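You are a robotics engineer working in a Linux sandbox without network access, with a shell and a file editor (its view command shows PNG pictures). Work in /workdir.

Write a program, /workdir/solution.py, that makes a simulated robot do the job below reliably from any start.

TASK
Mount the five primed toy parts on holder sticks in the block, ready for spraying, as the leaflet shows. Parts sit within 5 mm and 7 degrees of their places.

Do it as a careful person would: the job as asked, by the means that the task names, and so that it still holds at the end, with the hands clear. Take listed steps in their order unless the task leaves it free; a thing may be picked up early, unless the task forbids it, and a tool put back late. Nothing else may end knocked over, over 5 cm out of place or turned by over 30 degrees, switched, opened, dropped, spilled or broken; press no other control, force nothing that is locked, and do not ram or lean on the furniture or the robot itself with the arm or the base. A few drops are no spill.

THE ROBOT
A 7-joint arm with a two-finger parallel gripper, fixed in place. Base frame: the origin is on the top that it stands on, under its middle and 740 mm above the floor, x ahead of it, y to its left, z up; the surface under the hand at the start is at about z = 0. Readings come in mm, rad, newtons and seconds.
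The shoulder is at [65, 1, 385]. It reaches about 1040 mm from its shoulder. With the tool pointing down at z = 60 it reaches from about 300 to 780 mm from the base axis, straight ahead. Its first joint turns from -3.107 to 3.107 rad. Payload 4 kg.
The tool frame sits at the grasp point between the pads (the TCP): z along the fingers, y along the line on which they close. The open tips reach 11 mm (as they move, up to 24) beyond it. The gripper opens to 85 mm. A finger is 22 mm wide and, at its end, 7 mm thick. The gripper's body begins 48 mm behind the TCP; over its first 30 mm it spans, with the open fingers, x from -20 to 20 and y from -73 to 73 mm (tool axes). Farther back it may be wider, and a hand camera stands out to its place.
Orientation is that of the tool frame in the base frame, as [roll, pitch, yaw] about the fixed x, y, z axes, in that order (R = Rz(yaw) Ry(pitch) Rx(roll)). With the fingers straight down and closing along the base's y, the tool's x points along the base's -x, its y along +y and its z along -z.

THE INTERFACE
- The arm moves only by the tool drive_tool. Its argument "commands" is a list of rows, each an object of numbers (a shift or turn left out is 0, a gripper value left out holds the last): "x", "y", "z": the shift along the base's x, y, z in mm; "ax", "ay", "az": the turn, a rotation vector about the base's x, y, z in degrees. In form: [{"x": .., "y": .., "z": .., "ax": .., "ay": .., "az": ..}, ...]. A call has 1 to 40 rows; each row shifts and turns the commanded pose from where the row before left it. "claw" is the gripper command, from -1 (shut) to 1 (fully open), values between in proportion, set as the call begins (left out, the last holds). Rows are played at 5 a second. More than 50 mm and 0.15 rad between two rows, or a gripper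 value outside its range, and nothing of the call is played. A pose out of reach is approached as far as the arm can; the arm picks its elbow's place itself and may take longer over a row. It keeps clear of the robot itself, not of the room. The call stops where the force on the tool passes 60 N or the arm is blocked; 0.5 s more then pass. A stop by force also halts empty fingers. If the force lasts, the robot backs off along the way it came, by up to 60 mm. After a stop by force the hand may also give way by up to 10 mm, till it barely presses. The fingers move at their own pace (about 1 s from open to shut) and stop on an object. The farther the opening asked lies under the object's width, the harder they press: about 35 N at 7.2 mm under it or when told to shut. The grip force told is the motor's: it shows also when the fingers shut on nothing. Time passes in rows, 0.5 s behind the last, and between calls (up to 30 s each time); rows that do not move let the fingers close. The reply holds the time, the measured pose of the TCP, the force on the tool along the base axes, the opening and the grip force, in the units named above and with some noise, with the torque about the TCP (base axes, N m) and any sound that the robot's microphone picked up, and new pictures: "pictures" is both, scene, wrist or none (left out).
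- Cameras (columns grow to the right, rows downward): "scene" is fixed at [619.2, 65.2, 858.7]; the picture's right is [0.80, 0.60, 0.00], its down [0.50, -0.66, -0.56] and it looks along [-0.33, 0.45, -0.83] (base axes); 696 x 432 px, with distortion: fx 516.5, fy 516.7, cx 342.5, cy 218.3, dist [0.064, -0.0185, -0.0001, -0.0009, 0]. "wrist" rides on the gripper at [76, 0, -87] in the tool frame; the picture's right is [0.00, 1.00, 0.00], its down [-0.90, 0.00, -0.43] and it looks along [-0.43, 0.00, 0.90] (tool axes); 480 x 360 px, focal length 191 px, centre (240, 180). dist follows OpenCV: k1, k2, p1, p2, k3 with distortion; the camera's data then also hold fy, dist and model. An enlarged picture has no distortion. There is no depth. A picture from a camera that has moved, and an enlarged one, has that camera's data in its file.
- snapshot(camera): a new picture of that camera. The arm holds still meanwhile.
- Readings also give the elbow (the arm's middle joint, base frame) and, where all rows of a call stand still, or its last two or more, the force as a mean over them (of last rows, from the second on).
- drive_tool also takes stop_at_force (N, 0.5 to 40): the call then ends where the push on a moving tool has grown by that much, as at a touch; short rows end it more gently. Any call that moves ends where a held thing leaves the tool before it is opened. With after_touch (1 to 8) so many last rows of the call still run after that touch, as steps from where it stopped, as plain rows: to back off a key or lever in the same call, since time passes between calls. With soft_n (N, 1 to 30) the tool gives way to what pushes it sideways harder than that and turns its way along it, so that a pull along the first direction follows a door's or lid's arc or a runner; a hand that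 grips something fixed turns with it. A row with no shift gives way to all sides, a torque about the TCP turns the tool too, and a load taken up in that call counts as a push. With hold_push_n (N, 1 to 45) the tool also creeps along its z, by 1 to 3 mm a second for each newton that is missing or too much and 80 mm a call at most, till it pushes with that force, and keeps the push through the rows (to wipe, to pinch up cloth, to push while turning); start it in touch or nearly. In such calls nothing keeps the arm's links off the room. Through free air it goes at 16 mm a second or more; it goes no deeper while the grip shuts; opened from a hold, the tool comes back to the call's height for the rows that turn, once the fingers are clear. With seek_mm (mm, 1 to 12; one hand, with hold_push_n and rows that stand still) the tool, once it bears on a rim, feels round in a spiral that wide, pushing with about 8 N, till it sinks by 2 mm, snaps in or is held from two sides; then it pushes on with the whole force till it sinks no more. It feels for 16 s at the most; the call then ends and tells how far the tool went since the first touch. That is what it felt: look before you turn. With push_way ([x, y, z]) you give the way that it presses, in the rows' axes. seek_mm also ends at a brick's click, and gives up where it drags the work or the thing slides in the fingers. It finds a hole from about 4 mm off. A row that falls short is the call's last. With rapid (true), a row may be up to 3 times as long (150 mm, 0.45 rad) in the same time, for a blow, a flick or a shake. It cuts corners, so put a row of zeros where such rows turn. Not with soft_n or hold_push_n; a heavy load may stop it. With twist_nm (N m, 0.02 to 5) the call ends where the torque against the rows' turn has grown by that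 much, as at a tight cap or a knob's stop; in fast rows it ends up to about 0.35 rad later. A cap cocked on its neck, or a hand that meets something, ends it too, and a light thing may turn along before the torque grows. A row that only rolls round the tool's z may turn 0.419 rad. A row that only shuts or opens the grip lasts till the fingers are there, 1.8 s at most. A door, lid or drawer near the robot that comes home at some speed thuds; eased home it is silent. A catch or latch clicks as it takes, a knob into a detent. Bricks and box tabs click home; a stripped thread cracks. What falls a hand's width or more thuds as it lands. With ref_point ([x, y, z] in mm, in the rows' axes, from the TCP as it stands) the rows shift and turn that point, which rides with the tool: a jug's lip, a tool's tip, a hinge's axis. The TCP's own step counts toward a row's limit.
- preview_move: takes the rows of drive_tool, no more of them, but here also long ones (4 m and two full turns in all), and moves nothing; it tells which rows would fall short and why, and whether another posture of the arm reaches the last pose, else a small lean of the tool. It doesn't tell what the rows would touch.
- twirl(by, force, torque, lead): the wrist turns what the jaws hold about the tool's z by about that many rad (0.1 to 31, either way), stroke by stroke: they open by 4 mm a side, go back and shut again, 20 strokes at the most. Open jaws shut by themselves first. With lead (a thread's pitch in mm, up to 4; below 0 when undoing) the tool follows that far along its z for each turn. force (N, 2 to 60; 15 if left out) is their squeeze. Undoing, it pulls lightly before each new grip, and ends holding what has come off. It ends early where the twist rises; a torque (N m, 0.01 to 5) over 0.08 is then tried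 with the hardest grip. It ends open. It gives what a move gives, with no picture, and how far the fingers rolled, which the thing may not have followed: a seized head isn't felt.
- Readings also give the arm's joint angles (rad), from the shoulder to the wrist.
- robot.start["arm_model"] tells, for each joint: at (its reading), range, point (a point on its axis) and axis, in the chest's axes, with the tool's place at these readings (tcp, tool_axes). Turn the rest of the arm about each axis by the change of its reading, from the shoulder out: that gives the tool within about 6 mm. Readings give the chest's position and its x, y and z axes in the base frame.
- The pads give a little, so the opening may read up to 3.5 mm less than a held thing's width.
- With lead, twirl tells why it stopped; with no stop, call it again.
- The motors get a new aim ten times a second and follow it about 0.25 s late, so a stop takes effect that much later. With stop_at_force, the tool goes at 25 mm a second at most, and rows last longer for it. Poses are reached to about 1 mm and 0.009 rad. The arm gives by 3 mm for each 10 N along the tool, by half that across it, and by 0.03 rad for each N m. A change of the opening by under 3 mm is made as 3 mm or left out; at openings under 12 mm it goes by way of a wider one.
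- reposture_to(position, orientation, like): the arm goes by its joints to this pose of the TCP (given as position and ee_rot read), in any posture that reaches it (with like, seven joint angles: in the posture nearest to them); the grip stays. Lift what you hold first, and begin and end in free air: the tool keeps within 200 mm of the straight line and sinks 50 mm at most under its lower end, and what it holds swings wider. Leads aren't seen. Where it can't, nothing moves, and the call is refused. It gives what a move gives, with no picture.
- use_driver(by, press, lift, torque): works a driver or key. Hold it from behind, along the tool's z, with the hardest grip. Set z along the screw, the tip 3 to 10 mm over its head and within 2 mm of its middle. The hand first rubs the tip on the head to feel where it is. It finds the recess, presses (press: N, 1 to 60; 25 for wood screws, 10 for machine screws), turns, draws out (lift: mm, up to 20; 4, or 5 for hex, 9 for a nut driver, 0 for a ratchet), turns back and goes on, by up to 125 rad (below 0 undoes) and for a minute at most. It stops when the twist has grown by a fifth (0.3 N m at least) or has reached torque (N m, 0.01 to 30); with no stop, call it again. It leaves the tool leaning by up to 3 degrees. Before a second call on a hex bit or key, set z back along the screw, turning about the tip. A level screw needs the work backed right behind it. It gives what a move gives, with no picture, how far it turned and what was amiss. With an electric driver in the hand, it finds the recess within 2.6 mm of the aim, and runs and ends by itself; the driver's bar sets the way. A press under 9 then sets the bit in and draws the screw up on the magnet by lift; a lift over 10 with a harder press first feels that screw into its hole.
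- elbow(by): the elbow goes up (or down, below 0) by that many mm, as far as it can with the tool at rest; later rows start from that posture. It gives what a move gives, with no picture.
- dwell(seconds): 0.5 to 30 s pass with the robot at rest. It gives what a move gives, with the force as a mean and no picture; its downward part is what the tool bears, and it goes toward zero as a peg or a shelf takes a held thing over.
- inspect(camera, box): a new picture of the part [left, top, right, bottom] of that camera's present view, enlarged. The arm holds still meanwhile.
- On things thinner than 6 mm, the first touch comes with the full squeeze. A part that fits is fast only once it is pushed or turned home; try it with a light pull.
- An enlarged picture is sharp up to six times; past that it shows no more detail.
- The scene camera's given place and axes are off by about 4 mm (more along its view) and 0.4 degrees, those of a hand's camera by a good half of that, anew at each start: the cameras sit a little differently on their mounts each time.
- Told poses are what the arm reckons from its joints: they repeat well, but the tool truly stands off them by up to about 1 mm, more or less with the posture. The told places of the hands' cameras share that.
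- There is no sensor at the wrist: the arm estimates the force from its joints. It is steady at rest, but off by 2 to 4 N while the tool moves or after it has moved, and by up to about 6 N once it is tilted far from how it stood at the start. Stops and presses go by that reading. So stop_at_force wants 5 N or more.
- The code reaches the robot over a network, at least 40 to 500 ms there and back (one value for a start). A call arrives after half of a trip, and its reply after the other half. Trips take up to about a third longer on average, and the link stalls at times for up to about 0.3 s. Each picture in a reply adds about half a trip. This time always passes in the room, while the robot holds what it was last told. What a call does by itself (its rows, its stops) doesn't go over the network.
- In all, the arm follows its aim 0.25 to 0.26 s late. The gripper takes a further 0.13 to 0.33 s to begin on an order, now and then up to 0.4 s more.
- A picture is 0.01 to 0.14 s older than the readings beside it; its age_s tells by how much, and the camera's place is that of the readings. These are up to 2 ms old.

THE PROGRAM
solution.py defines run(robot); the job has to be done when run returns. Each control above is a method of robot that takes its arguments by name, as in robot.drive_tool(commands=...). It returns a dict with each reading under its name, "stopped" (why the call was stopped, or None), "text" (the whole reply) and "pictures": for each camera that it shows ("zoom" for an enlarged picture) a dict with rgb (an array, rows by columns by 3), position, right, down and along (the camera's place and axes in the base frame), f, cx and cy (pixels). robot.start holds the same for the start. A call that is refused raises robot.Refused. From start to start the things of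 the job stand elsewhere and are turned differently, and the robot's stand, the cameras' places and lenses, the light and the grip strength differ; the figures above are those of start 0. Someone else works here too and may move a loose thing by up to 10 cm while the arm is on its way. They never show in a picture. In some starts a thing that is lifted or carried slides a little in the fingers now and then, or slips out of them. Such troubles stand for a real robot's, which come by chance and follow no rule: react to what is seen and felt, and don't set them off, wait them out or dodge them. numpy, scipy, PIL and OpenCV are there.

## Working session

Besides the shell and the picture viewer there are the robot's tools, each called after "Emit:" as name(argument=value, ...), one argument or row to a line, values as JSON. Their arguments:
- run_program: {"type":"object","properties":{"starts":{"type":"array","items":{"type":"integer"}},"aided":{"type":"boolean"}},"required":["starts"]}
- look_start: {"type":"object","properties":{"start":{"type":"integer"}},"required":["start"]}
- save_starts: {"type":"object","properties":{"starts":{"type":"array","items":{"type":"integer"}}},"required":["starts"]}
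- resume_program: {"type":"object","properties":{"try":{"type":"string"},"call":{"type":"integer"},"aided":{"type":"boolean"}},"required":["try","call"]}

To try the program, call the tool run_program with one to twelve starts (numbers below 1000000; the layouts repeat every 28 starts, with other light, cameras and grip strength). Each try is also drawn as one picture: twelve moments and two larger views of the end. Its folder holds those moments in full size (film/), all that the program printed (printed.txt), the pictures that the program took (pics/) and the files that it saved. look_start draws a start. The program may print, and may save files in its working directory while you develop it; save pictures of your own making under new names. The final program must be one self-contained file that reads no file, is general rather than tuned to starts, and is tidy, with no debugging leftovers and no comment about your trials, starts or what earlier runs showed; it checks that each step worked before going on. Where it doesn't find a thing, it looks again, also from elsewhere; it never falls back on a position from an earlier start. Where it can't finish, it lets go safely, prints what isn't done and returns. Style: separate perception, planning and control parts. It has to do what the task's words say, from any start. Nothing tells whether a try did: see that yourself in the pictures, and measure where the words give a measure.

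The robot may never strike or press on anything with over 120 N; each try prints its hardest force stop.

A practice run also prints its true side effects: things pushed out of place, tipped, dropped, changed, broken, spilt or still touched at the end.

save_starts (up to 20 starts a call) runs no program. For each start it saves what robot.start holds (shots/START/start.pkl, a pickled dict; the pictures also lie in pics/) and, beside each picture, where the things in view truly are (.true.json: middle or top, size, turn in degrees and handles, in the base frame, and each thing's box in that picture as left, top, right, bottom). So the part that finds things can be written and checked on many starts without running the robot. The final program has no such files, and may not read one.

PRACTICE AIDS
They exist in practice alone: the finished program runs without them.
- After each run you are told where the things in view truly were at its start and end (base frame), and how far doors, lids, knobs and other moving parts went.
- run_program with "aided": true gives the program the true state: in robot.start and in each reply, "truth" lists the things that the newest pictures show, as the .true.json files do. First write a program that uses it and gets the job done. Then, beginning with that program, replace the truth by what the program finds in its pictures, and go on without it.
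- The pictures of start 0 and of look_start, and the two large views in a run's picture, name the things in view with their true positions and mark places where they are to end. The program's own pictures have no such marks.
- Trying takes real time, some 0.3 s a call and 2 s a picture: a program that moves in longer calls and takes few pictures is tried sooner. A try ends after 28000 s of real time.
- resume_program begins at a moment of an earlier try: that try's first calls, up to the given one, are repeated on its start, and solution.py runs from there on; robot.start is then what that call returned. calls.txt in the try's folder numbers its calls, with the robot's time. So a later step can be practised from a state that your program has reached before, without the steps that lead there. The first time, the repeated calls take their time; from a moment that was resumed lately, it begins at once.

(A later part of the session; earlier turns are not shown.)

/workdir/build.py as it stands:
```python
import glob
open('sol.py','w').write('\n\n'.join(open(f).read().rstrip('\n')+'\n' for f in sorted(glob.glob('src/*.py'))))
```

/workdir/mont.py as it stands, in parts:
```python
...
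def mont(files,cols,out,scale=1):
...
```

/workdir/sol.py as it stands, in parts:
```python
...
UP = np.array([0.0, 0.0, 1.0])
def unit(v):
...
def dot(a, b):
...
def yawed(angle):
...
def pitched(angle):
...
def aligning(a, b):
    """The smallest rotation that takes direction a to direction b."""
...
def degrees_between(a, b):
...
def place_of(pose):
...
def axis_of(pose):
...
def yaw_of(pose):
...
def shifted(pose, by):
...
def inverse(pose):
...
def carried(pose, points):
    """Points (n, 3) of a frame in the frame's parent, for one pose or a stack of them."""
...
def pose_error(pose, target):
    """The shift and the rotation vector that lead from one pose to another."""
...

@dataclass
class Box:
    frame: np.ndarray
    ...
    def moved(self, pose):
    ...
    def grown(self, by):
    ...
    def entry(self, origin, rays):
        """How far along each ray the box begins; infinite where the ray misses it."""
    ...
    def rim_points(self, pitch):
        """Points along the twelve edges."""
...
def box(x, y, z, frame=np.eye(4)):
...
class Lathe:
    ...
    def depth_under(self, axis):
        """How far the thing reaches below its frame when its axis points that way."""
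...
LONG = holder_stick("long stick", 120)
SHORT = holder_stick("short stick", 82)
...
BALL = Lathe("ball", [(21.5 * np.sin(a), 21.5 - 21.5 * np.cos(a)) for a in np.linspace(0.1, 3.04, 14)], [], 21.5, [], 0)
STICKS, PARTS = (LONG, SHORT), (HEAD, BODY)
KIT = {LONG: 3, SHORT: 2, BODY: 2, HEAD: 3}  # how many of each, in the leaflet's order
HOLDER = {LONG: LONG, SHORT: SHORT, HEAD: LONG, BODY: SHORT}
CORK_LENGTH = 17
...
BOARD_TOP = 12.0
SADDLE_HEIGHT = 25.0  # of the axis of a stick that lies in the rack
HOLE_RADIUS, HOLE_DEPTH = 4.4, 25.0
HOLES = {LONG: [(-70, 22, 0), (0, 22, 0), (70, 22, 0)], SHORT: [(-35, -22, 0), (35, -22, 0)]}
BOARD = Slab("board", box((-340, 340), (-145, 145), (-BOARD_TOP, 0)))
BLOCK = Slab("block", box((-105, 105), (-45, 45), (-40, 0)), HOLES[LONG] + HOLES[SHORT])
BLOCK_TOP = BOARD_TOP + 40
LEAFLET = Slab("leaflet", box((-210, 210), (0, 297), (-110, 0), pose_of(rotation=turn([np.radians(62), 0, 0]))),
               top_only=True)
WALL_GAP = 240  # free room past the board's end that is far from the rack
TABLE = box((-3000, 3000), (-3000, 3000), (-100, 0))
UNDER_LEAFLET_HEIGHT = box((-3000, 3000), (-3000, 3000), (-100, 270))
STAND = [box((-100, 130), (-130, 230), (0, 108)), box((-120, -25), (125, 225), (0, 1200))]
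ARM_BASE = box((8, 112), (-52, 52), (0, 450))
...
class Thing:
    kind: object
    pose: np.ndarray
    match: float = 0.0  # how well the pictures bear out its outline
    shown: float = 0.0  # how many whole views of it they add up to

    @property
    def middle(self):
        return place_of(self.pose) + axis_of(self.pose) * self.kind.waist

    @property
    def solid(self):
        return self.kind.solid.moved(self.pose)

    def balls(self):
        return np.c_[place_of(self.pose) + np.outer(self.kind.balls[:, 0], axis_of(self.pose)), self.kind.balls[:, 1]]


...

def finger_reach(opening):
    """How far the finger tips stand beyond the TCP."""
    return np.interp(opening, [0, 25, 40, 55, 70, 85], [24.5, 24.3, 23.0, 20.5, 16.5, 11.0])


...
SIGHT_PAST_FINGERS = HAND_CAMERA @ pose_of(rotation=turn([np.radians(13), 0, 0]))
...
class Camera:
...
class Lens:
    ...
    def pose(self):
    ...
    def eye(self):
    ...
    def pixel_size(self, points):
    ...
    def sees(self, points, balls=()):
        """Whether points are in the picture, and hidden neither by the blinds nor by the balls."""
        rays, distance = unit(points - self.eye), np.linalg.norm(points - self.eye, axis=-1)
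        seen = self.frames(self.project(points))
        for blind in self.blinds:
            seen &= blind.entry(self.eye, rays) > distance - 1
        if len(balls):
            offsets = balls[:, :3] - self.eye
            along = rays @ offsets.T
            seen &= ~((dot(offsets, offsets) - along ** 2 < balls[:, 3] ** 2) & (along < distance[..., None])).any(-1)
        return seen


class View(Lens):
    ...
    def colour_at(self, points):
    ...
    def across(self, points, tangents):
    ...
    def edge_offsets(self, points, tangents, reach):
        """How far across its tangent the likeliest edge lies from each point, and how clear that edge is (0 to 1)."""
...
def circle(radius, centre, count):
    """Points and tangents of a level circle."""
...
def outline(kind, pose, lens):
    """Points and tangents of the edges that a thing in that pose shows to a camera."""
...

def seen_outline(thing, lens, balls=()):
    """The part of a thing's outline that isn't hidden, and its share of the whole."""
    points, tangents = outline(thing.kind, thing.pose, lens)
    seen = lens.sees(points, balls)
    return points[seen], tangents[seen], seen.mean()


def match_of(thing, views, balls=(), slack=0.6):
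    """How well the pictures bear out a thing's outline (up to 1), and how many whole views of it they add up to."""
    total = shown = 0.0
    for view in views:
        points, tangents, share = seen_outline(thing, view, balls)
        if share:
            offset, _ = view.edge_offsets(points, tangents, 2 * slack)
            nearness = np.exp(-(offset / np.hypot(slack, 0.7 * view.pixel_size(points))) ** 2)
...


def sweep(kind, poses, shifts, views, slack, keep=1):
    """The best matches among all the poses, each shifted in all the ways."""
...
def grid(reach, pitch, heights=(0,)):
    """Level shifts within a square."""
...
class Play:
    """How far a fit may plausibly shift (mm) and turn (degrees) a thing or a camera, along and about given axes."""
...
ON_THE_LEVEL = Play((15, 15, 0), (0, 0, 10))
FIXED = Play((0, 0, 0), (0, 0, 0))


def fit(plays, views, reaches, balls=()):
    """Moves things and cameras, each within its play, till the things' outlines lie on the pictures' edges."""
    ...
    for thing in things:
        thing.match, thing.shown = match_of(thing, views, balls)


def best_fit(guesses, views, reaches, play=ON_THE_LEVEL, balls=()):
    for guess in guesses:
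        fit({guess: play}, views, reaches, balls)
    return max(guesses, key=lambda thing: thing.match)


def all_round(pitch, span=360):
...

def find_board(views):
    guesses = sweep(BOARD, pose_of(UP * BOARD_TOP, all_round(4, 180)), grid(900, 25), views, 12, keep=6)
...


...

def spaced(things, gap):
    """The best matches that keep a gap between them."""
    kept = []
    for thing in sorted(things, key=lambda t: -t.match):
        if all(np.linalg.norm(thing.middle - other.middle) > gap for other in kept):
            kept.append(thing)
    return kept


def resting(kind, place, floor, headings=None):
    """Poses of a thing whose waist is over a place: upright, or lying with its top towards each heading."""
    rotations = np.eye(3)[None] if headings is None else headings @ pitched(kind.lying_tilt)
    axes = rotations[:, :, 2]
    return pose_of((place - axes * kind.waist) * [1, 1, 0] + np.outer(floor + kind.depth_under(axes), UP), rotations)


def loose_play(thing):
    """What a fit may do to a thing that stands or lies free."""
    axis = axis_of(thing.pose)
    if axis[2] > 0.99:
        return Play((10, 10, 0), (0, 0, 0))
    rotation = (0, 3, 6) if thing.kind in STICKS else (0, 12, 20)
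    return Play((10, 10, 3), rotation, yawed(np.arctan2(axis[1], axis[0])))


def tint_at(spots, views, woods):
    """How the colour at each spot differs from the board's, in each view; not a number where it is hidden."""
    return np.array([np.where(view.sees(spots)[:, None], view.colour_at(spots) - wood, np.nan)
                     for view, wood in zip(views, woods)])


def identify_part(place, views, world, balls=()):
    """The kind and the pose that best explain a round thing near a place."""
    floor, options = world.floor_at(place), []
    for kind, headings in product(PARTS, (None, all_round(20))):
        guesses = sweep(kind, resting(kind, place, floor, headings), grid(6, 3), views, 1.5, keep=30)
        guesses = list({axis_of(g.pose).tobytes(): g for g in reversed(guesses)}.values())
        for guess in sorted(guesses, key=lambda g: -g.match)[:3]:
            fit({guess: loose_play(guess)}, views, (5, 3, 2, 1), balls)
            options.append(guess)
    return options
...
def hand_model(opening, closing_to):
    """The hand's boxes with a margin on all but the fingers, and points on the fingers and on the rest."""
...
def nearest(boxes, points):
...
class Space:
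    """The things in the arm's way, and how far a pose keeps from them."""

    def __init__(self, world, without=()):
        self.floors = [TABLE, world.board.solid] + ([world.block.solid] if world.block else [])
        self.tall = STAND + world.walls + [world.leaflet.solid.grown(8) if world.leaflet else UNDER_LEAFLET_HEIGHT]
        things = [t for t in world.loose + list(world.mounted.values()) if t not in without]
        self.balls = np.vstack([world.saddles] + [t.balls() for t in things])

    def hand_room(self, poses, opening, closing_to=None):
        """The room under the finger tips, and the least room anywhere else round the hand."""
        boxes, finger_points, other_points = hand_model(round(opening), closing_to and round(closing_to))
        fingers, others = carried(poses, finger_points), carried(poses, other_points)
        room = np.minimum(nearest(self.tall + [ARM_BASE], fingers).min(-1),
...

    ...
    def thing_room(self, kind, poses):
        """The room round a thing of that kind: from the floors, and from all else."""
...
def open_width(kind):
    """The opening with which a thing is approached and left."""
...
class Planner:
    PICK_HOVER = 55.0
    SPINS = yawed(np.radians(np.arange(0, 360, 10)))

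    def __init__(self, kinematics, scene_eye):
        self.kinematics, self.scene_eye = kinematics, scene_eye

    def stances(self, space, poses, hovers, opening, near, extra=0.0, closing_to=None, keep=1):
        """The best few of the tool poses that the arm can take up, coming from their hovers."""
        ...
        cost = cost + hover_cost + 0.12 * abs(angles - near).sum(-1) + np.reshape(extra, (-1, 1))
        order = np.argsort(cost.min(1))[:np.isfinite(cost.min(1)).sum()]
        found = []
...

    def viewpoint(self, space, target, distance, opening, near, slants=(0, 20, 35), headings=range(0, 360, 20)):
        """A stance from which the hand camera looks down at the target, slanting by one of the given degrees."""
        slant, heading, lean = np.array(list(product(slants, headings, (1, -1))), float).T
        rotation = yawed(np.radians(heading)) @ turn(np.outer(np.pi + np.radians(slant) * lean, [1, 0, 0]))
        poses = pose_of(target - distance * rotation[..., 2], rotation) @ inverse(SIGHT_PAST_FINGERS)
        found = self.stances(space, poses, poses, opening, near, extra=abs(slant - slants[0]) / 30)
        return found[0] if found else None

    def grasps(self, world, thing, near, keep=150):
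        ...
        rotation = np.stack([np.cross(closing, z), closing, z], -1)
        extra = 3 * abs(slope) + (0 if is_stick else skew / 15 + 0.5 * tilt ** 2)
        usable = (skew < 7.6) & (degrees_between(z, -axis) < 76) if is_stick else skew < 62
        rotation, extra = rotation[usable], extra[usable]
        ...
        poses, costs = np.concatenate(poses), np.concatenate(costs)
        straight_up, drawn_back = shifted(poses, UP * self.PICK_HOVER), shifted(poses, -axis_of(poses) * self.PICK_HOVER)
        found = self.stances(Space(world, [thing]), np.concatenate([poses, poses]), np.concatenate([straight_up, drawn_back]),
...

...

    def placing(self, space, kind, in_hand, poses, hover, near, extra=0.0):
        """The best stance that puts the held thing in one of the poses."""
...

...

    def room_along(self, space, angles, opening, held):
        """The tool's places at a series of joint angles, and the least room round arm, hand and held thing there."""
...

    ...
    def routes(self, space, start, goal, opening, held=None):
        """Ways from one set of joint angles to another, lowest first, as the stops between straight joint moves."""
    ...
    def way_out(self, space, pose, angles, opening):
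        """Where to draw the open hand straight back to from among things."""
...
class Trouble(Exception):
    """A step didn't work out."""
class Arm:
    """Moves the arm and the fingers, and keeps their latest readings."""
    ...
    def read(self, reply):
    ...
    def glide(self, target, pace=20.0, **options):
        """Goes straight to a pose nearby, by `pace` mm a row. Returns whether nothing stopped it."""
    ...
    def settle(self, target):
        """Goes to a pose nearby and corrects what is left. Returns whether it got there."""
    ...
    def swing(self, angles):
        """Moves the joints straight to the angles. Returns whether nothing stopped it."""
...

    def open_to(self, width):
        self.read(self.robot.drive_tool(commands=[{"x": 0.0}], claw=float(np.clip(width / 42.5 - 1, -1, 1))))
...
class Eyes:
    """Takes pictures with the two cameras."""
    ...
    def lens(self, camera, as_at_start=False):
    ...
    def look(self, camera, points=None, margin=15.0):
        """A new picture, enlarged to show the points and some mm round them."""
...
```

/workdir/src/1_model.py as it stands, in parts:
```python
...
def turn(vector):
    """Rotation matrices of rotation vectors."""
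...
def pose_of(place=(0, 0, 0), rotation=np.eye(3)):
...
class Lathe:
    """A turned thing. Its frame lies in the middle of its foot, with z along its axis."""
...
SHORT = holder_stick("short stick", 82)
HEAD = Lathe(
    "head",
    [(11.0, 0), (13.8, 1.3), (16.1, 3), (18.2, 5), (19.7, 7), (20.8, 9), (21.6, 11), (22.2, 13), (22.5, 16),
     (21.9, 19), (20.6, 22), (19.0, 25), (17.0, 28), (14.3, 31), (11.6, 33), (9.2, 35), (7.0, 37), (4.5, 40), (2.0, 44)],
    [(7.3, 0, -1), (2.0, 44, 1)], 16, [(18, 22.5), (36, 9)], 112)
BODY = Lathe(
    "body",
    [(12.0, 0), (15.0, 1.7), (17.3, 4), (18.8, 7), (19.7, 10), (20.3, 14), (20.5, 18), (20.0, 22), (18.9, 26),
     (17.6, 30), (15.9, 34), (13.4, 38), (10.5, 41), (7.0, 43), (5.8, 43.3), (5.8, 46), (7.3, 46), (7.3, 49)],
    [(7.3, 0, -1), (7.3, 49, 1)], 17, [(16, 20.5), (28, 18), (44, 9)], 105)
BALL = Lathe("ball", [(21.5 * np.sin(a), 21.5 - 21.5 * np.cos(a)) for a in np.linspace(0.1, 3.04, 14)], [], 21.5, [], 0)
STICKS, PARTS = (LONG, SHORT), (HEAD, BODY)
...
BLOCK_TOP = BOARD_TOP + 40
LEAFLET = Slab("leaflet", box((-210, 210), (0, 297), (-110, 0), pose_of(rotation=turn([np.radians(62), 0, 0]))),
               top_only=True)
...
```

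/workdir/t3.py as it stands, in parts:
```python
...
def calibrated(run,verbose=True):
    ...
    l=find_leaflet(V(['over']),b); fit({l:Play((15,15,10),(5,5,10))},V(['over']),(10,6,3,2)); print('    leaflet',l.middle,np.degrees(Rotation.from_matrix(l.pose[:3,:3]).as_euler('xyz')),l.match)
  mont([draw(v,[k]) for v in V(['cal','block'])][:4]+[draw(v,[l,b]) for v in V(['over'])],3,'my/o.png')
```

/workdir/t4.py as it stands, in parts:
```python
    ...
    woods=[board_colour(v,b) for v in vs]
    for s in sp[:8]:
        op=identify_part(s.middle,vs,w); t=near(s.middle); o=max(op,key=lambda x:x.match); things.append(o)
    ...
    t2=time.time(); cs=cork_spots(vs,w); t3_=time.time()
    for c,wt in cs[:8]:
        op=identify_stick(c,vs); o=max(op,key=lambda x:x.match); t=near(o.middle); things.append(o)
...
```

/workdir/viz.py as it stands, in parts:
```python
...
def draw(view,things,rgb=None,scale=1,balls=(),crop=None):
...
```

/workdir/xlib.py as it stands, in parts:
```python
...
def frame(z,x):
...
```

```bash
cd /workdir && cat > t5.py <<'EOF'
from t3 import *
import collections
data=collections.defaultdict(list); ims=[]
for run in ('runs/016_start6','runs/016_start27'):
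    log,cams,b,k,tw,V=calibrated(run,False)
    vs=V(['part','close'])
    for t in tw.loose:
        if axis_of(t.pose)[2]<.99 and t.kind in PARTS or t.kind is LONG: continue
        mine=[v for v in vs if v.sees(t.middle[None])[0] and v.pixel_size(t.middle)<.5 and seen_outline(t,v)[2]>.8]
        if not mine: continue
        for v in mine:
            x=Thing(t.kind,t.pose.copy()); c=Play((3,3,0.3),(0,0,0)) if t.kind in PARTS else Play((3,3,.3),(0,0,1))
            fit({x:c},[v],(3,2,1,1)); p,tg,_=seen_outline(x,v); off,cl=v.edge_offsets(p,tg,1.5); n=v.across(p,tg)
            loc=carried(inverse(x.pose),p); nl=n@x.pose[:3,:3]; rad=unit(loc*[1,1,0]); nr=dot(nl,rad); nh=nl[:,2]
            sg=np.sign(nr*np.hypot(*loc[:,:2].T)+nh*(loc[:,2]-t.kind.waist))
            data[t.kind.name].append(np.c_[np.hypot(*loc[:,:2].T),loc[:,2],nr*sg,nh*sg,off*sg,cl])
            if len(ims)<12 and (v.camera.name=='wrist' or len(ims)%3==0): ims.append(cv2.resize(draw(v,[x],scale=2,crop=15),(330,330)))
            print(t.kind.name,v.camera.name,round(x.match,2),(x.middle-t.middle).round(1),end='; ')
print()
for name,d in data.items():
    d=np.vstack(d); d=d[d[:,5]>.5]; print(name)
    kind={k.name:k for k in KIT}[name]
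    for r,h in kind.profile:
        m=np.hypot(d[:,0]-r,d[:,1]-h)<1.6
        if m.sum()>2: o=np.median(d[m,4]); n=unit(d[m,2:4].mean(0)); print(f'({r},{h}) n{m.sum()} {o:+.2f}±{np.std(d[m,4]):.1f}',end=' | ')
    print()
mont(ims,6,'my/o.png')
EOF
python3 t5.py
```

```text
short stick wrist 0.62 [ 0.7  0.5 -0. ]; short stick wrist 0.65 [-0.1  0.2 -0. ]; short stick wrist 0.64 [ 0.   0.1 -0. ]; head scene 0.74 [1.1 1.1 0. ]; head scene 0.78 [1.  0.9 0. ]; head scene 0.73 [0.9 0.4 0. ]; head wrist 0.69 [ 0.  -1.3  0. ]; head wrist 0.77 [ 0.5 -0.5 -0.1]; body scene 0.6 [ 0.8  1.7 -0. ]; body scene 0.58 [ 0.7  1.7 -0. ]; body wrist 0.61 [-0.9 -0.9  0. ]; body wrist 0.73 [0.2 0.5 0. ]; body scene 0.62 [ 0.6  1.5 -0. ]; body scene 0.65 [0.7 1.5 0. ]; short stick wrist 0.68 [ 0.1 -0.3  0. ]; short stick wrist 0.68 [0.2 0.1 0. ]; head scene 0.75 [-0.3  0.3  0. ]; head scene 0.74 [-0.3  0.2  0. ]; head scene 0.75 [-0.2 -0.1  0. ]; head scene 0.76 [-0.1 -0.2  0. ]; head wrist 0.78 [-0.9 -0.7  0.1]; head wrist 0.78 [-0.3 -0.4 -0. ]; body scene 0.65 [-0.4 -0.6  0. ]; body scene 0.56 [-0.  -0.8  0. ]; body scene 0.59 [-0. -1.  0.]; body wrist 0.61 [ 0.5 -1.9 -0. ]; body wrist 0.68 [ 0.6  0.1 -0. ]; 
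short stick
(2.3,0.0) n19 -0.06±0.4 | (4.0,2.0) n17 -0.06±0.2 | (4.0,62.0) n4 +0.39±0.1 | (9.0,62.0) n63 +0.00±0.3 | (9.0,65.0) n40 -0.04±0.2 | (7.0,65.0) n7 +0.09±0.3 | (7.0,77.0) n10 -0.04±0.1 | (4.7,82.0) n53 -0.00±0.1 | 
head
(13.8,1.3) n10 +0.39±0.1 | (16.1,3.0) n32 +0.51±0.1 | (18.2,5.0) n29 +0.54±0.2 | (19.7,7.0) n32 +0.44±0.2 | (20.8,9.0) n33 +0.26±0.2 | (21.6,11.0) n30 +0.18±0.2 | (22.2,13.0) n47 +0.13±0.2 | (22.5,16.0) n96 -0.01±0.1 | (21.9,19.0) n68 -0.07±0.1 | (20.6,22.0) n38 -0.06±0.1 | (19.0,25.0) n31 +0.05±0.1 | (17.0,28.0) n25 +0.08±0.0 | (14.3,31.0) n18 +0.07±0.0 | (11.6,33.0) n6 +0.18±0.0 | (9.2,35.0) n15 +0.15±0.0 | (7.0,37.0) n8 +0.15±0.2 | (4.5,40.0) n15 +0.10±0.1 | (2.0,44.0) n73 +0.11±0.1 | 
body
(15.0,1.7) n35 +0.25±0.1 | (17.3,4.0) n42 +0.44±0.2 | (18.8,7.0) n41 +0.45±0.2 | (19.7,10.0) n24 +0.21±0.1 | (20.3,14.0) n27 +0.00±0.2 | (20.5,18.0) n35 -0.02±0.1 | (20.0,22.0) n33 -0.12±0.1 | (18.9,26.0) n31 -0.12±0.1 | (17.6,30.0) n17 -0.04±0.1 | (15.9,34.0) n31 -0.08±0.1 | (13.4,38.0) n15 +0.01±0.4 | (10.5,41.0) n5 +0.08±0.1 | (7.0,43.0) n6 +0.37±0.2 | (5.8,43.3) n6 +0.37±0.2 | (5.8,46.0) n105 +0.09±0.5 | (7.3,46.0) n120 +0.08±0.5 | (7.3,49.0) n175 +0.28±0.3 | 
```

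View /workdir/my/o.png

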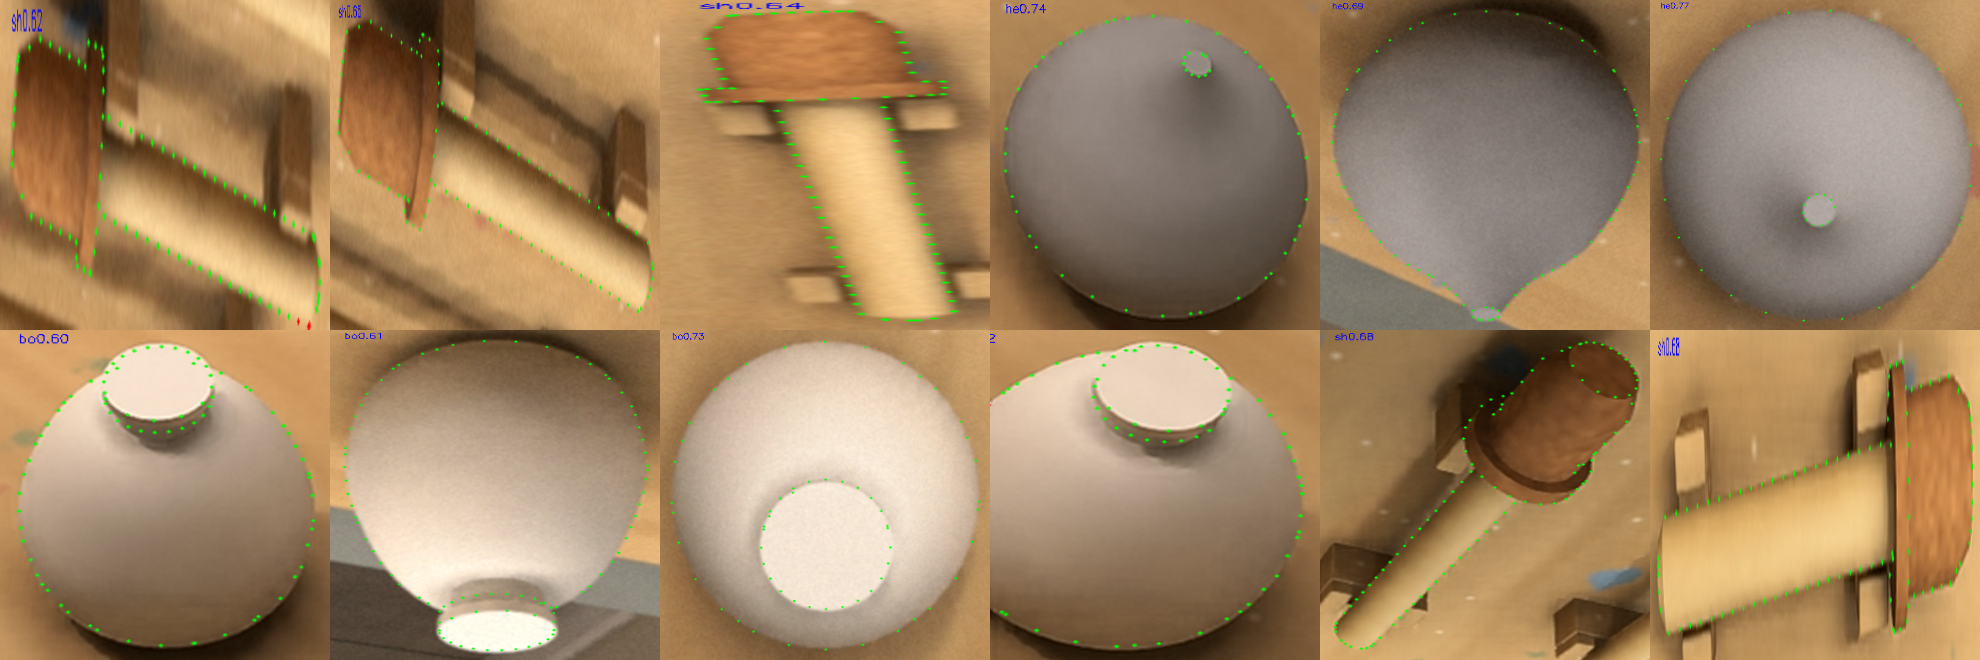

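```bash
cd /workdir && python3 - <<'EOF'
p='/workdir/src/1_model.py'; s=open(p).read()
a=s.index('HEAD = Lathe('); b=s.index('BALL = Lathe')
s=s[:a]+'''HEAD = Lathe(
    "head",
    [(12.5, 0), (15.0, 1.3), (17.2, 3), (19.1, 5), (20.3, 7), (21.2, 9), (21.9, 11), (22.3, 13), (22.5, 16), (21.8, 19),
     (20.5, 22), (19.0, 25), (17.0, 28), (14.3, 31), (11.8, 33), (9.4, 35), (7.2, 37), (4.6, 40), (2.1, 44)],
    [(7.3, 0, -1), (2.1, 44, 1)], 16, [(18, 22.5), (36, 9)], 112)
BODY = Lathe(
    "body",
    [(13.0, 0), (15.8, 1.7), (18.0, 4), (19.4, 7), (20.0, 10), (20.4, 14), (20.45, 18), (19.85, 22), (18.8, 26),
     (17.5, 30), (15.8, 34), (13.3, 38), (10.5, 41), (7.3, 43), (5.9, 44), (5.9, 45), (7.5, 48), (7.5, 49)],
    [(7.3, 0, -1), (7.5, 49, 1)], 17, [(16, 20.5), (28, 18), (44, 9)], 105)
'''+s[b:]
s=s.replace("pose_of(rotation=turn([np.radians(62), 0, 0]))","pose_of((0, 0, 4), turn([np.radians(60), 0, 0]))")
open(p,'w').write(s)
EOF
python3 build.py; python3 t5.py | tail -4; sed -i 's/for c,wt in cs\[:8\]/for c,wt in cs[:6]/; s/for s in sp\[:8\]/for s in sp[:6]/' t4.py; python3 t4.py runs/015_start6 runs/015_start8 runs/015_start12 runs/014_start3 2>&1 | grep -v Warn | grep -v cork
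```

```text
head
(15.0,1.3) n16 -0.15±0.1 | (17.2,3.0) n37 -0.08±0.1 | (19.1,5.0) n26 +0.02±0.2 | (20.3,7.0) n39 +0.04±0.1 | (21.2,9.0) n28 +0.03±0.1 | (21.9,11.0) n28 -0.01±0.2 | (22.3,13.0) n59 +0.06±0.1 | (22.5,16.0) n96 -0.02±0.1 | (21.8,19.0) n61 -0.02±0.1 | (20.5,22.0) n31 -0.02±0.1 | (19.0,25.0) n28 -0.03±0.1 | (17.0,28.0) n25 +0.01±0.0 | (14.3,31.0) n14 -0.02±0.0 | (11.8,33.0) n25 +0.01±0.0 | (9.4,35.0) n13 -0.06±0.0 | (7.2,37.0) n11 -0.03±0.1 | (4.6,40.0) n11 -0.04±0.1 | (2.1,44.0) n73 -0.04±0.1 | 
body
(15.8,1.7) n35 +0.06±0.1 | (18.0,4.0) n55 +0.12±0.1 | (19.4,7.0) n50 -0.00±0.1 | (20.0,10.0) n36 -0.05±0.1 | (20.4,14.0) n36 -0.00±0.2 | (20.45,18.0) n32 +0.04±0.1 | (19.85,22.0) n34 -0.02±0.1 | (18.8,26.0) n31 -0.07±0.1 | (17.5,30.0) n17 -0.05±0.1 | (15.8,34.0) n29 -0.15±0.1 | (13.3,38.0) n15 -0.08±0.5 | (10.5,41.0) n7 -0.08±0.1 | (5.9,44.0) n38 +0.34±0.5 | (5.9,45.0) n38 +0.34±0.5 | (7.5,48.0) n211 +0.08±0.2 | (7.5,49.0) n211 +0.08±0.2 | 
runs/015_start6 leaflet [ 408.06 -149.59    6.72] [ -2.04  -0.4  126.79] 0.72
  ball 0.80 true head 0 got head 0 [ 0.7 -0.3  0. ] [0.58 0.46 0.19 0.4 ] tint [-0.04 -0.25 -0.39] 5.6
  ball 0.78 true head 0 got head 0 [0.9 0.6 0. ] [0.64 0.48 0.21 0.43] tint [ 0.   -0.25 -0.4 ] 4.0
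  ball 0.75 true body 0 got body 0 [ 0.3  0.6 -0.5] [0.35 0.41 0.63 0.53] tint [ 0.13 -0.2  -0.32] 4.0
  ball 0.70 true body 0 got body 0 [ 0.8  0.5 -0.5] [0.17 0.39 0.57 0.47] tint [ 0.05 -0.21 -0.32] 4.3
  ball 0.56 true head 37 got head 114 [ 2.3 -2.5  1.2] [0.25 0.44 0.21 0.3 ] tint [ 0.03 -0.26 -0.4 ] 3.2
  ball 0.26 true long stick 90 got head 126 [ 40.4 -70.8   8.4] [0.08 0.15 0.08 0.13] tint [ 0.07 -0.    0.  ] 2.3
  times [1.48 4.4  0.76 4.24] 16
runs/015_start8 leaflet [487.83 174.76   2.26] [ 0.39 -0.35 43.06] 0.66
  ball 0.77 true head 0 got head 0 [-0.8  0.5  0. ] [0.58 0.47 0.23 0.41] tint [ 0.02 -0.24 -0.4 ] 4.0
  ball 0.76 true head 0 got head 0 [-0.5  1.4  0. ] [0.59 0.42 0.21 0.44] tint [ 0.03 -0.25 -0.4 ] 4.0
  ball 0.72 true body 0 got body 0 [-1.   1.4 -0.5] [0.26 0.37 0.62 0.34] tint [ 0.17 -0.21 -0.33] 4.0
  ball 0.66 true head 112 got head 111 [ 0.8 -2.1  0.3] [0.27 0.5  0.27 0.5 ] tint [-0.09 -0.24 -0.4 ] 3.6
  ball 0.65 true body 0 got body 0 [-0.1  0.2 -0.5] [0.27 0.35 0.6  0.35] tint [ 0.17 -0.22 -0.34] 4.0
  ball 0.24 true head 0 got head 119 [-120.3  101.1   -5.5] [0.33 0.43 0.2  0.37] tint [ 0.08 -0.19 -0.32] 1.0
  times [1.49 4.34 0.77 3.69] 16
runs/015_start12 leaflet [ 334.05 -240.81    0.66] [  0.1   -0.43 139.14] 0.71
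  ball 0.69 true head 0 got head 0 [ 1.4 -0.5  0. ] [0.55 0.46 0.22 0.41] tint [ 0.03 -0.24 -0.4 ] 4.0
  ball 0.69 true body 0 got body 0 [ 0.7  0.3 -0.5] [0.25 0.4  0.6  0.41] tint [ 0.03 -0.2  -0.33] 3.9
  ball 0.69 true head 0 got head 0 [ 1.3 -1.2  0. ] [0.52 0.42 0.3  0.39] tint [ 0.02 -0.24 -0.38] 4.4
  ball 0.65 true body 0 got body 0 [ 2.1  0.5 -0.5] [0.29 0.43 0.66 0.44] tint [ 0.15 -0.22 -0.32] 4.0
  ball 0.64 true head 132 got head 125 [ 9.5 -1.   2.2] [0.23 0.49 0.15 0.45] tint [-0.31 -0.25 -0.41] 2.3
  ball 0.28 true head 0 got head 115 [51.3 82.4 -6.9] [0.09 0.17 0.09 0.11] tint [-0.63 -0.11 -0.2 ] 1.7
  times [1.38 4.18 0.76 3.49] 16
runs/014_start3 leaflet [ 430.57 -175.93    4.9 ] [  2.09   0.62 141.15] 0.53
  ball 0.75 true head 0 got head 0 [0.7 0.1 0. ] [0.59 0.51 0.25 0.34] tint [ 0.03 -0.25 -0.4 ] 3.6
  ball 0.67 true body 105 got body 106 [10.6 -6.  -0.7] [0.43 0.46 0.3  0.75] tint [ 0.14 -0.21 -0.35] 2.0
  ball 0.63 true body 0 got body 0 [ 0.9  0.8 -0.5] [0.26 0.41 0.65 0.48] tint [ 0.16 -0.21 -0.33] 3.0
  ball 0.62 true head 0 got head 80 [ 2.2 -0.7  0.5] [0.47 0.52 0.24 0.39] tint [ 0.03 -0.25 -0.41] 4.0
  ball 0.54 true head 0 got head 88 [ 2.8 -0.9  1.9] [0.45 0.48 0.24 0.45] tint [ 0.02 -0.24 -0.4 ] 2.5
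  ball 0.30 true long stick 90 got head 109 [103.4 -87.4  -4.4] [0.14 0.37 0.22 0.31] tint [-0.03 -0.29 -0.37] 0.8
  times [1.21 3.37 0.71 3.34] 16
```

```bash
cd /workdir && python3 - <<'EOF'
p='/workdir/src/2_perception.py'; s=open(p).read()
s=s.replace('''            seen &= ~((dot(offsets, offsets) - along ** 2 < balls[:, 3] ** 2) & (along < distance[..., None])).any(-1)''',
'''            inside = balls[:, 3] ** 2 - dot(offsets, offsets) + along ** 2
            seen &= ~((inside > 0) & (along > 0) & (along - np.sqrt(abs(inside)) < distance[..., None])).any(-1)''')
s=s.replace('''def seen_outline(thing, lens, balls=()):
    """The part of a thing's outline that isn't hidden, and its share of the whole."""
    points, tangents = outline(thing.kind, thing.pose, lens)
    seen = lens.sees(points, balls)''','''def seen_outline(thing, lens, others=()):
    """The part of a thing's outline that isn't hidden, also by other things, and its share of the whole."""
    points, tangents = outline(thing.kind, thing.pose, lens)
    seen = lens.sees(points, balls_of(t for t in others if t is not thing))''')
s=s.replace("def match_of(thing, views, balls=(), slack=0.6)","def match_of(thing, views, others=(), slack=0.6)").replace("seen_outline(thing, view, balls)","seen_outline(thing, view, others)")
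s=s.replace("def fit(plays, views, reaches, balls=())","def fit(plays, views, reaches, others=())").replace("match_of(thing, views, balls)","match_of(thing, views, others)")
s=s.replace("play=ON_THE_LEVEL, balls=()):","play=ON_THE_LEVEL, others=()):").replace("fit({guess: play}, views, reaches, balls)","fit({guess: play}, views, reaches, others)")
a=s.index('def find_board(')
s=s[:a]+'''def spaced(things, gap):
    """The best matches that keep a gap between them."""
    kept = []
    for thing in sorted(things, key=lambda t: -t.match):
        if all(np.linalg.norm(thing.middle - other.middle) > gap for other in kept):
            kept.append(thing)
    return kept


def free_play(thing, shift, degrees):
    """The play of a turned thing that may shift and tilt in any way."""
    return Play((shift,) * 3, (degrees, degrees, 0), thing.pose[:3, :3])


def find_board(views):
    guesses = sweep(BOARD, pose_of(UP * BOARD_TOP, all_round(4, 180)), grid(900, 25), views, 12, keep=6)
    return best_fit(guesses, views, (25, 15, 8, 4, 2), Play((15, 15, 3), (0.3, 0.3, 10)))


def find_block(views, board):
    places = grid((380, 200), 10) @ board.pose[:3, :3].T
    guesses = sweep(BLOCK, pose_of(board.middle * [1, 1, 0] + UP * BLOCK_TOP, all_round(8)), places, views, 5, keep=3)
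    guesses += [Thing(BLOCK, guess.pose @ pose_of(rotation=yawed(np.pi))) for guess in guesses]
    return best_fit(guesses, views, (12, 8, 4, 2, 1))


def tints(spots, views, board):
    """How the colour at each spot differs from the board's, in each view; not a number where it is hidden."""
    wood, steps = carried(board.pose, grid((320, 130), 20)), []
    for view in views:
        seen = view.sees(wood)
        step = view.colour_at(spots) - np.median(view.colour_at(wood[seen] if seen.any() else wood), 0)
        steps.append(np.where(view.sees(spots)[..., None] & (seen.sum() > 20), step, np.nan))
    return np.array(steps)


def find_leaflet(views, board):
    """The leaflet is a sheet that faces the first view, paler than the board and not darker."""
    def merits(things):
        face = carried(LEAFLET.solid.frame, grid((200, 140), 40) + [0, 148, 0])
        steps = tints(carried(np.array([t.pose for t in things]), face), views, board)
        paper = ((steps[..., 0] > -0.08) & (steps[..., 2] < -0.2)).sum((0, 2))
        return paper / (np.isfinite(steps[..., 0]).sum((0, 2)) + 10) + [t.match for t in things]

    turns = all_round(4)
    turns = turns[turns[:, :, 1] @ unit((board.middle - views[0].eye) * [1, 1, 0]) > 0.1]
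    guesses = sweep(LEAFLET, pose_of(board.middle * [1, 1, 0], turns), grid(510, 15), views, 8, keep=200)
    guesses = [guesses[i] for i in np.argsort(-merits(guesses))[:10]]
    best_fit(guesses, views, (15, 10, 6, 4, 2), Play((15, 15, 3), (1, 1, 10)))
    return guesses[merits(guesses).argmax()]


def round_spots(views, world):
    """Places on the board and the table round it that hold a pale ball of a part's size."""
    spots = []
    for tile in carried(world.board.pose, grid((480, 160), 160)):
        places = tile + grid(80, 5) @ world.board.pose[:3, :3].T
        places[:, 2] = world.floor_at(places) - 3
        spots += sweep(BALL, [pose_of(tile)], places - tile, views, 2.5, keep=40)
    others = list(world.mounted.values())
    spots = [s for s in spaced(spots, 30)[:12] if s.match > 0.2 and world.block.solid.distance(s.middle) > 10]
    for spot in spots:
        fit({spot: Play((5, 5, 5), (0, 0, 0))}, views, (5, 3), others)
    return [s.middle for s in spots if whiteness(s.middle, views, world.board) is not None]


def whiteness(middle, views, board):
    """Above zero for the bodies' warm white, below it for the heads' grey, None for other colours."""
    steps = tints(middle + grid(6, 6) + UP * 5, views, board).reshape(-1, 3)
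    steps = steps[steps[:, 2] < -0.18]
    if len(steps) < 5:
        return None
    brightness, _, yellow = np.median(steps, 0)
    return float(np.clip(brightness - 0.06 + 3 * (yellow + 0.365), -0.1, 0.1))


def socket_darkness(part, views):
    """From -1 to 1: whether a part's socket, where it faces a camera, looks darker than the foot round it."""
    spots, votes = carried(part.pose, np.vstack([[0, 0, 0], circle(10.5, 0, 6)[0]])), []
    for view in views:
        if dot(unit(spots[0] - view.eye), axis_of(part.pose)) > 0.3 and view.sees(spots).all():
            brightness = view.colour_at(spots)[:, 0]
            votes.append(np.clip((np.median(brightness[1:]) - brightness[0]) / 0.1 - 1, -1, 1))
    return np.mean(votes) if votes else 0.0


def identify_part(middle, views, world, kinds=PARTS, white=0.0, others=()):
    """The kind and the pose that best explain a ball at a place: upright unless the pictures say otherwise."""
    tilts = np.concatenate([all_round(20) @ pitched(np.radians(tilt)) for tilt in (35, 70, 100, 125)])
    options = []
    for kind in kinds:
        colour = white if kind is BODY else -white
        upright = sweep(kind, [pose_of(middle * [1, 1, 0] + UP * world.floor_at(middle))], grid(6, 2), views, 1.5)[0]
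        fit({upright: Play((5, 5, 0.7), (0, 0, 0))}, views, (4, 2, 1), others)
        options.append((upright.match + colour + 0.06, upright))
        if upright.match < 0.7:
            poses = pose_of(middle - tilts[:, :, 2] * (kind.waist + 1), tilts)
            guesses = sweep(kind, poses, grid(2.5, 2.5, (-2.5, 0, 2.5)), views, 1.5, keep=40)
            guesses = {axis_of(g.pose).tobytes(): g for g in reversed(guesses)}.values()
            for guess in sorted(guesses, key=lambda g: -g.match - 0.1 * socket_darkness(g, views))[:3]:
                fit({guess: free_play(guess, 5, 20)}, views, (5, 3, 2, 1), others)
                if degrees_between(axis_of(guess.pose), UP) > 12:
                    options.append((guess.match + colour + 0.1 * socket_darkness(guess, views), guess))
    return max(options, key=lambda option: option[0])[1]


def cork_spots(views, world):
    """Places on the board and the table round it that are redder than the board, as a cork is."""
    spots = carried(world.board.pose, grid((560, 240), 3))
    spots[:, 2] = world.floor_at(spots) + 11
    spots = spots[world.block.solid.distance(spots) > 5]
    redness = np.clip(tints(spots, views, world.board)[..., 1], 0, 0.3)
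    redness = np.nansum(redness, 0) / (np.isfinite(redness).sum(0) + 0.3)
    spots, redness, found = spots[redness > 0.08], redness[redness > 0.08], []
    while len(spots) and len(found) < 10:
        best = max(KDTree(spots).query_ball_point(spots, 8), key=lambda near: redness[near].sum())
        if redness[best].sum() < 1.2:
            break
        found.append(np.average(spots[best], 0, redness[best]))
        far = np.linalg.norm(spots - found[-1], axis=1) > 18
        spots, redness = spots[far], redness[far]
    return found


def identify_stick(cork, views, others=()):
    """The kind and the pose that best explain a lying stick with its cork at a place."""
    def lying(kind, rotations):
        return pose_of(cork - rotations[:, :, 2] * (kind.length - 11), rotations)

    rough = sweep(SHORT, lying(SHORT, all_round(5) @ pitched(np.pi / 2)), grid(3, 3), views, 2.5)[0]
    rotations = np.concatenate([yawed(np.radians([-3, 0, 3])) @ rough.pose[:3, :3] @ pitched(dip) for dip in (0, -0.06)])
    long, short = (sweep(kind, lying(kind, rotations), grid(4, 2, (-2, 0, 2)), views, 1.2)[0] for kind in (LONG, SHORT))
    for stick in (long, short):
        fit({stick: free_play(stick, 4, 3)}, views, (3, 2, 1.5, 1), others)
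    return long if long.match > 0.85 * short.match else short


def follow(thing, views, others=()):
    """A thing found again within a few mm of where it was."""
    guess = sweep(thing.kind, [thing.pose], grid(6, 2), views, 1.2)[0]
    fit({guess: free_play(guess, 2, 1.5)}, views, (3, 2, 1, 0.7), [t for t in others if t is not thing])
    return guess


def held_play(tool, scale=1.0):
    """A held thing slides between the pads and turns about the closing line, and hardly otherwise."""
    return Play((2 * scale, 0.8, 2 * scale), (1, 2 * scale, 1), tool[:3, :3])


def find_held(thing, tool, views):
    """A held thing found again, also where it has slid or turned between the pads."""
    kind, axis, closing = thing.kind, axis_of(thing.pose), tool[:3, 1]
    plane = np.array([axis, unit(np.cross(closing, axis)), closing])
    pivot = place_of(thing.pose) + axis * dot(place_of(tool) + axis_of(tool) * 10 - place_of(thing.pose), axis)
    slide, found = 66 if kind in STICKS else 12, []
    for angles, across in (([0], 0 if kind in STICKS else 6), (np.arange(-48, 49, 6), 9)):
        poses = pose_of(pivot, turn(np.outer(np.radians(angles), closing))) @ shifted(thing.pose, -pivot)
        guesses = sweep(kind, poses, grid((slide, across), 3) @ plane, views, 1.5, keep=3) + [Thing(kind, thing.pose)]
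        found.append(best_fit(guesses, views, (4, 2, 1, 0.7), held_play(tool, 2)))
        if found[0].match > 0.5:
            break
    return max(found, key=lambda guess: guess.match)


def has_gone(thing, views, others):
    """Whether a camera looks at a thing's place and none sees it there."""
    looks = [match_of(thing, [view], others, slack=1.5) for view in views]
    return any(shown > 0.75 for _, shown in looks) and not any(match > 0.25 for match, _ in looks)
'''
open(p,'w').write(s)

p='/workdir/src/1_model.py'; s=open(p).read()
a=s.index('@dataclass\nclass World'); b=s.index('def finger_reach')
s=s[:a]+'''def balls_of(things):
    return np.vstack([np.zeros((0, 4))] + [thing.balls() for thing in things])


@dataclass
class World:
    """What is known of the workplace. The board's x points from its rack to its far end, once the rack is known."""
    board: Thing
    leaflet: Thing = None
    block: Thing = None
    rack_known: bool = False
    loose: list = field(default_factory=list)
    mounted: dict = field(default_factory=dict)  # (kind, number of the hole) -> thing

    @property
    def things(self):
        return self.loose + list(self.mounted.values())

    def seat(self, kind, hole):
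        """Where the foot of a thing belongs."""
        stick = HOLDER[kind]
        rise = 0 if kind is stick else stick.length - CORK_LENGTH
        return carried(self.block.pose, HOLES[stick])[hole] + UP * (rise - HOLE_DEPTH)

    def free_holes(self, kind):
        """The holes that are ready for a thing of that kind, the farthest from the robot first."""
        holes = [hole for hole in range(KIT[kind])
                 if (kind, hole) not in self.mounted and (kind in STICKS or (HOLDER[kind], hole) in self.mounted)]
        return sorted(holes, key=lambda hole: -np.linalg.norm(self.seat(kind, hole)[:2]))

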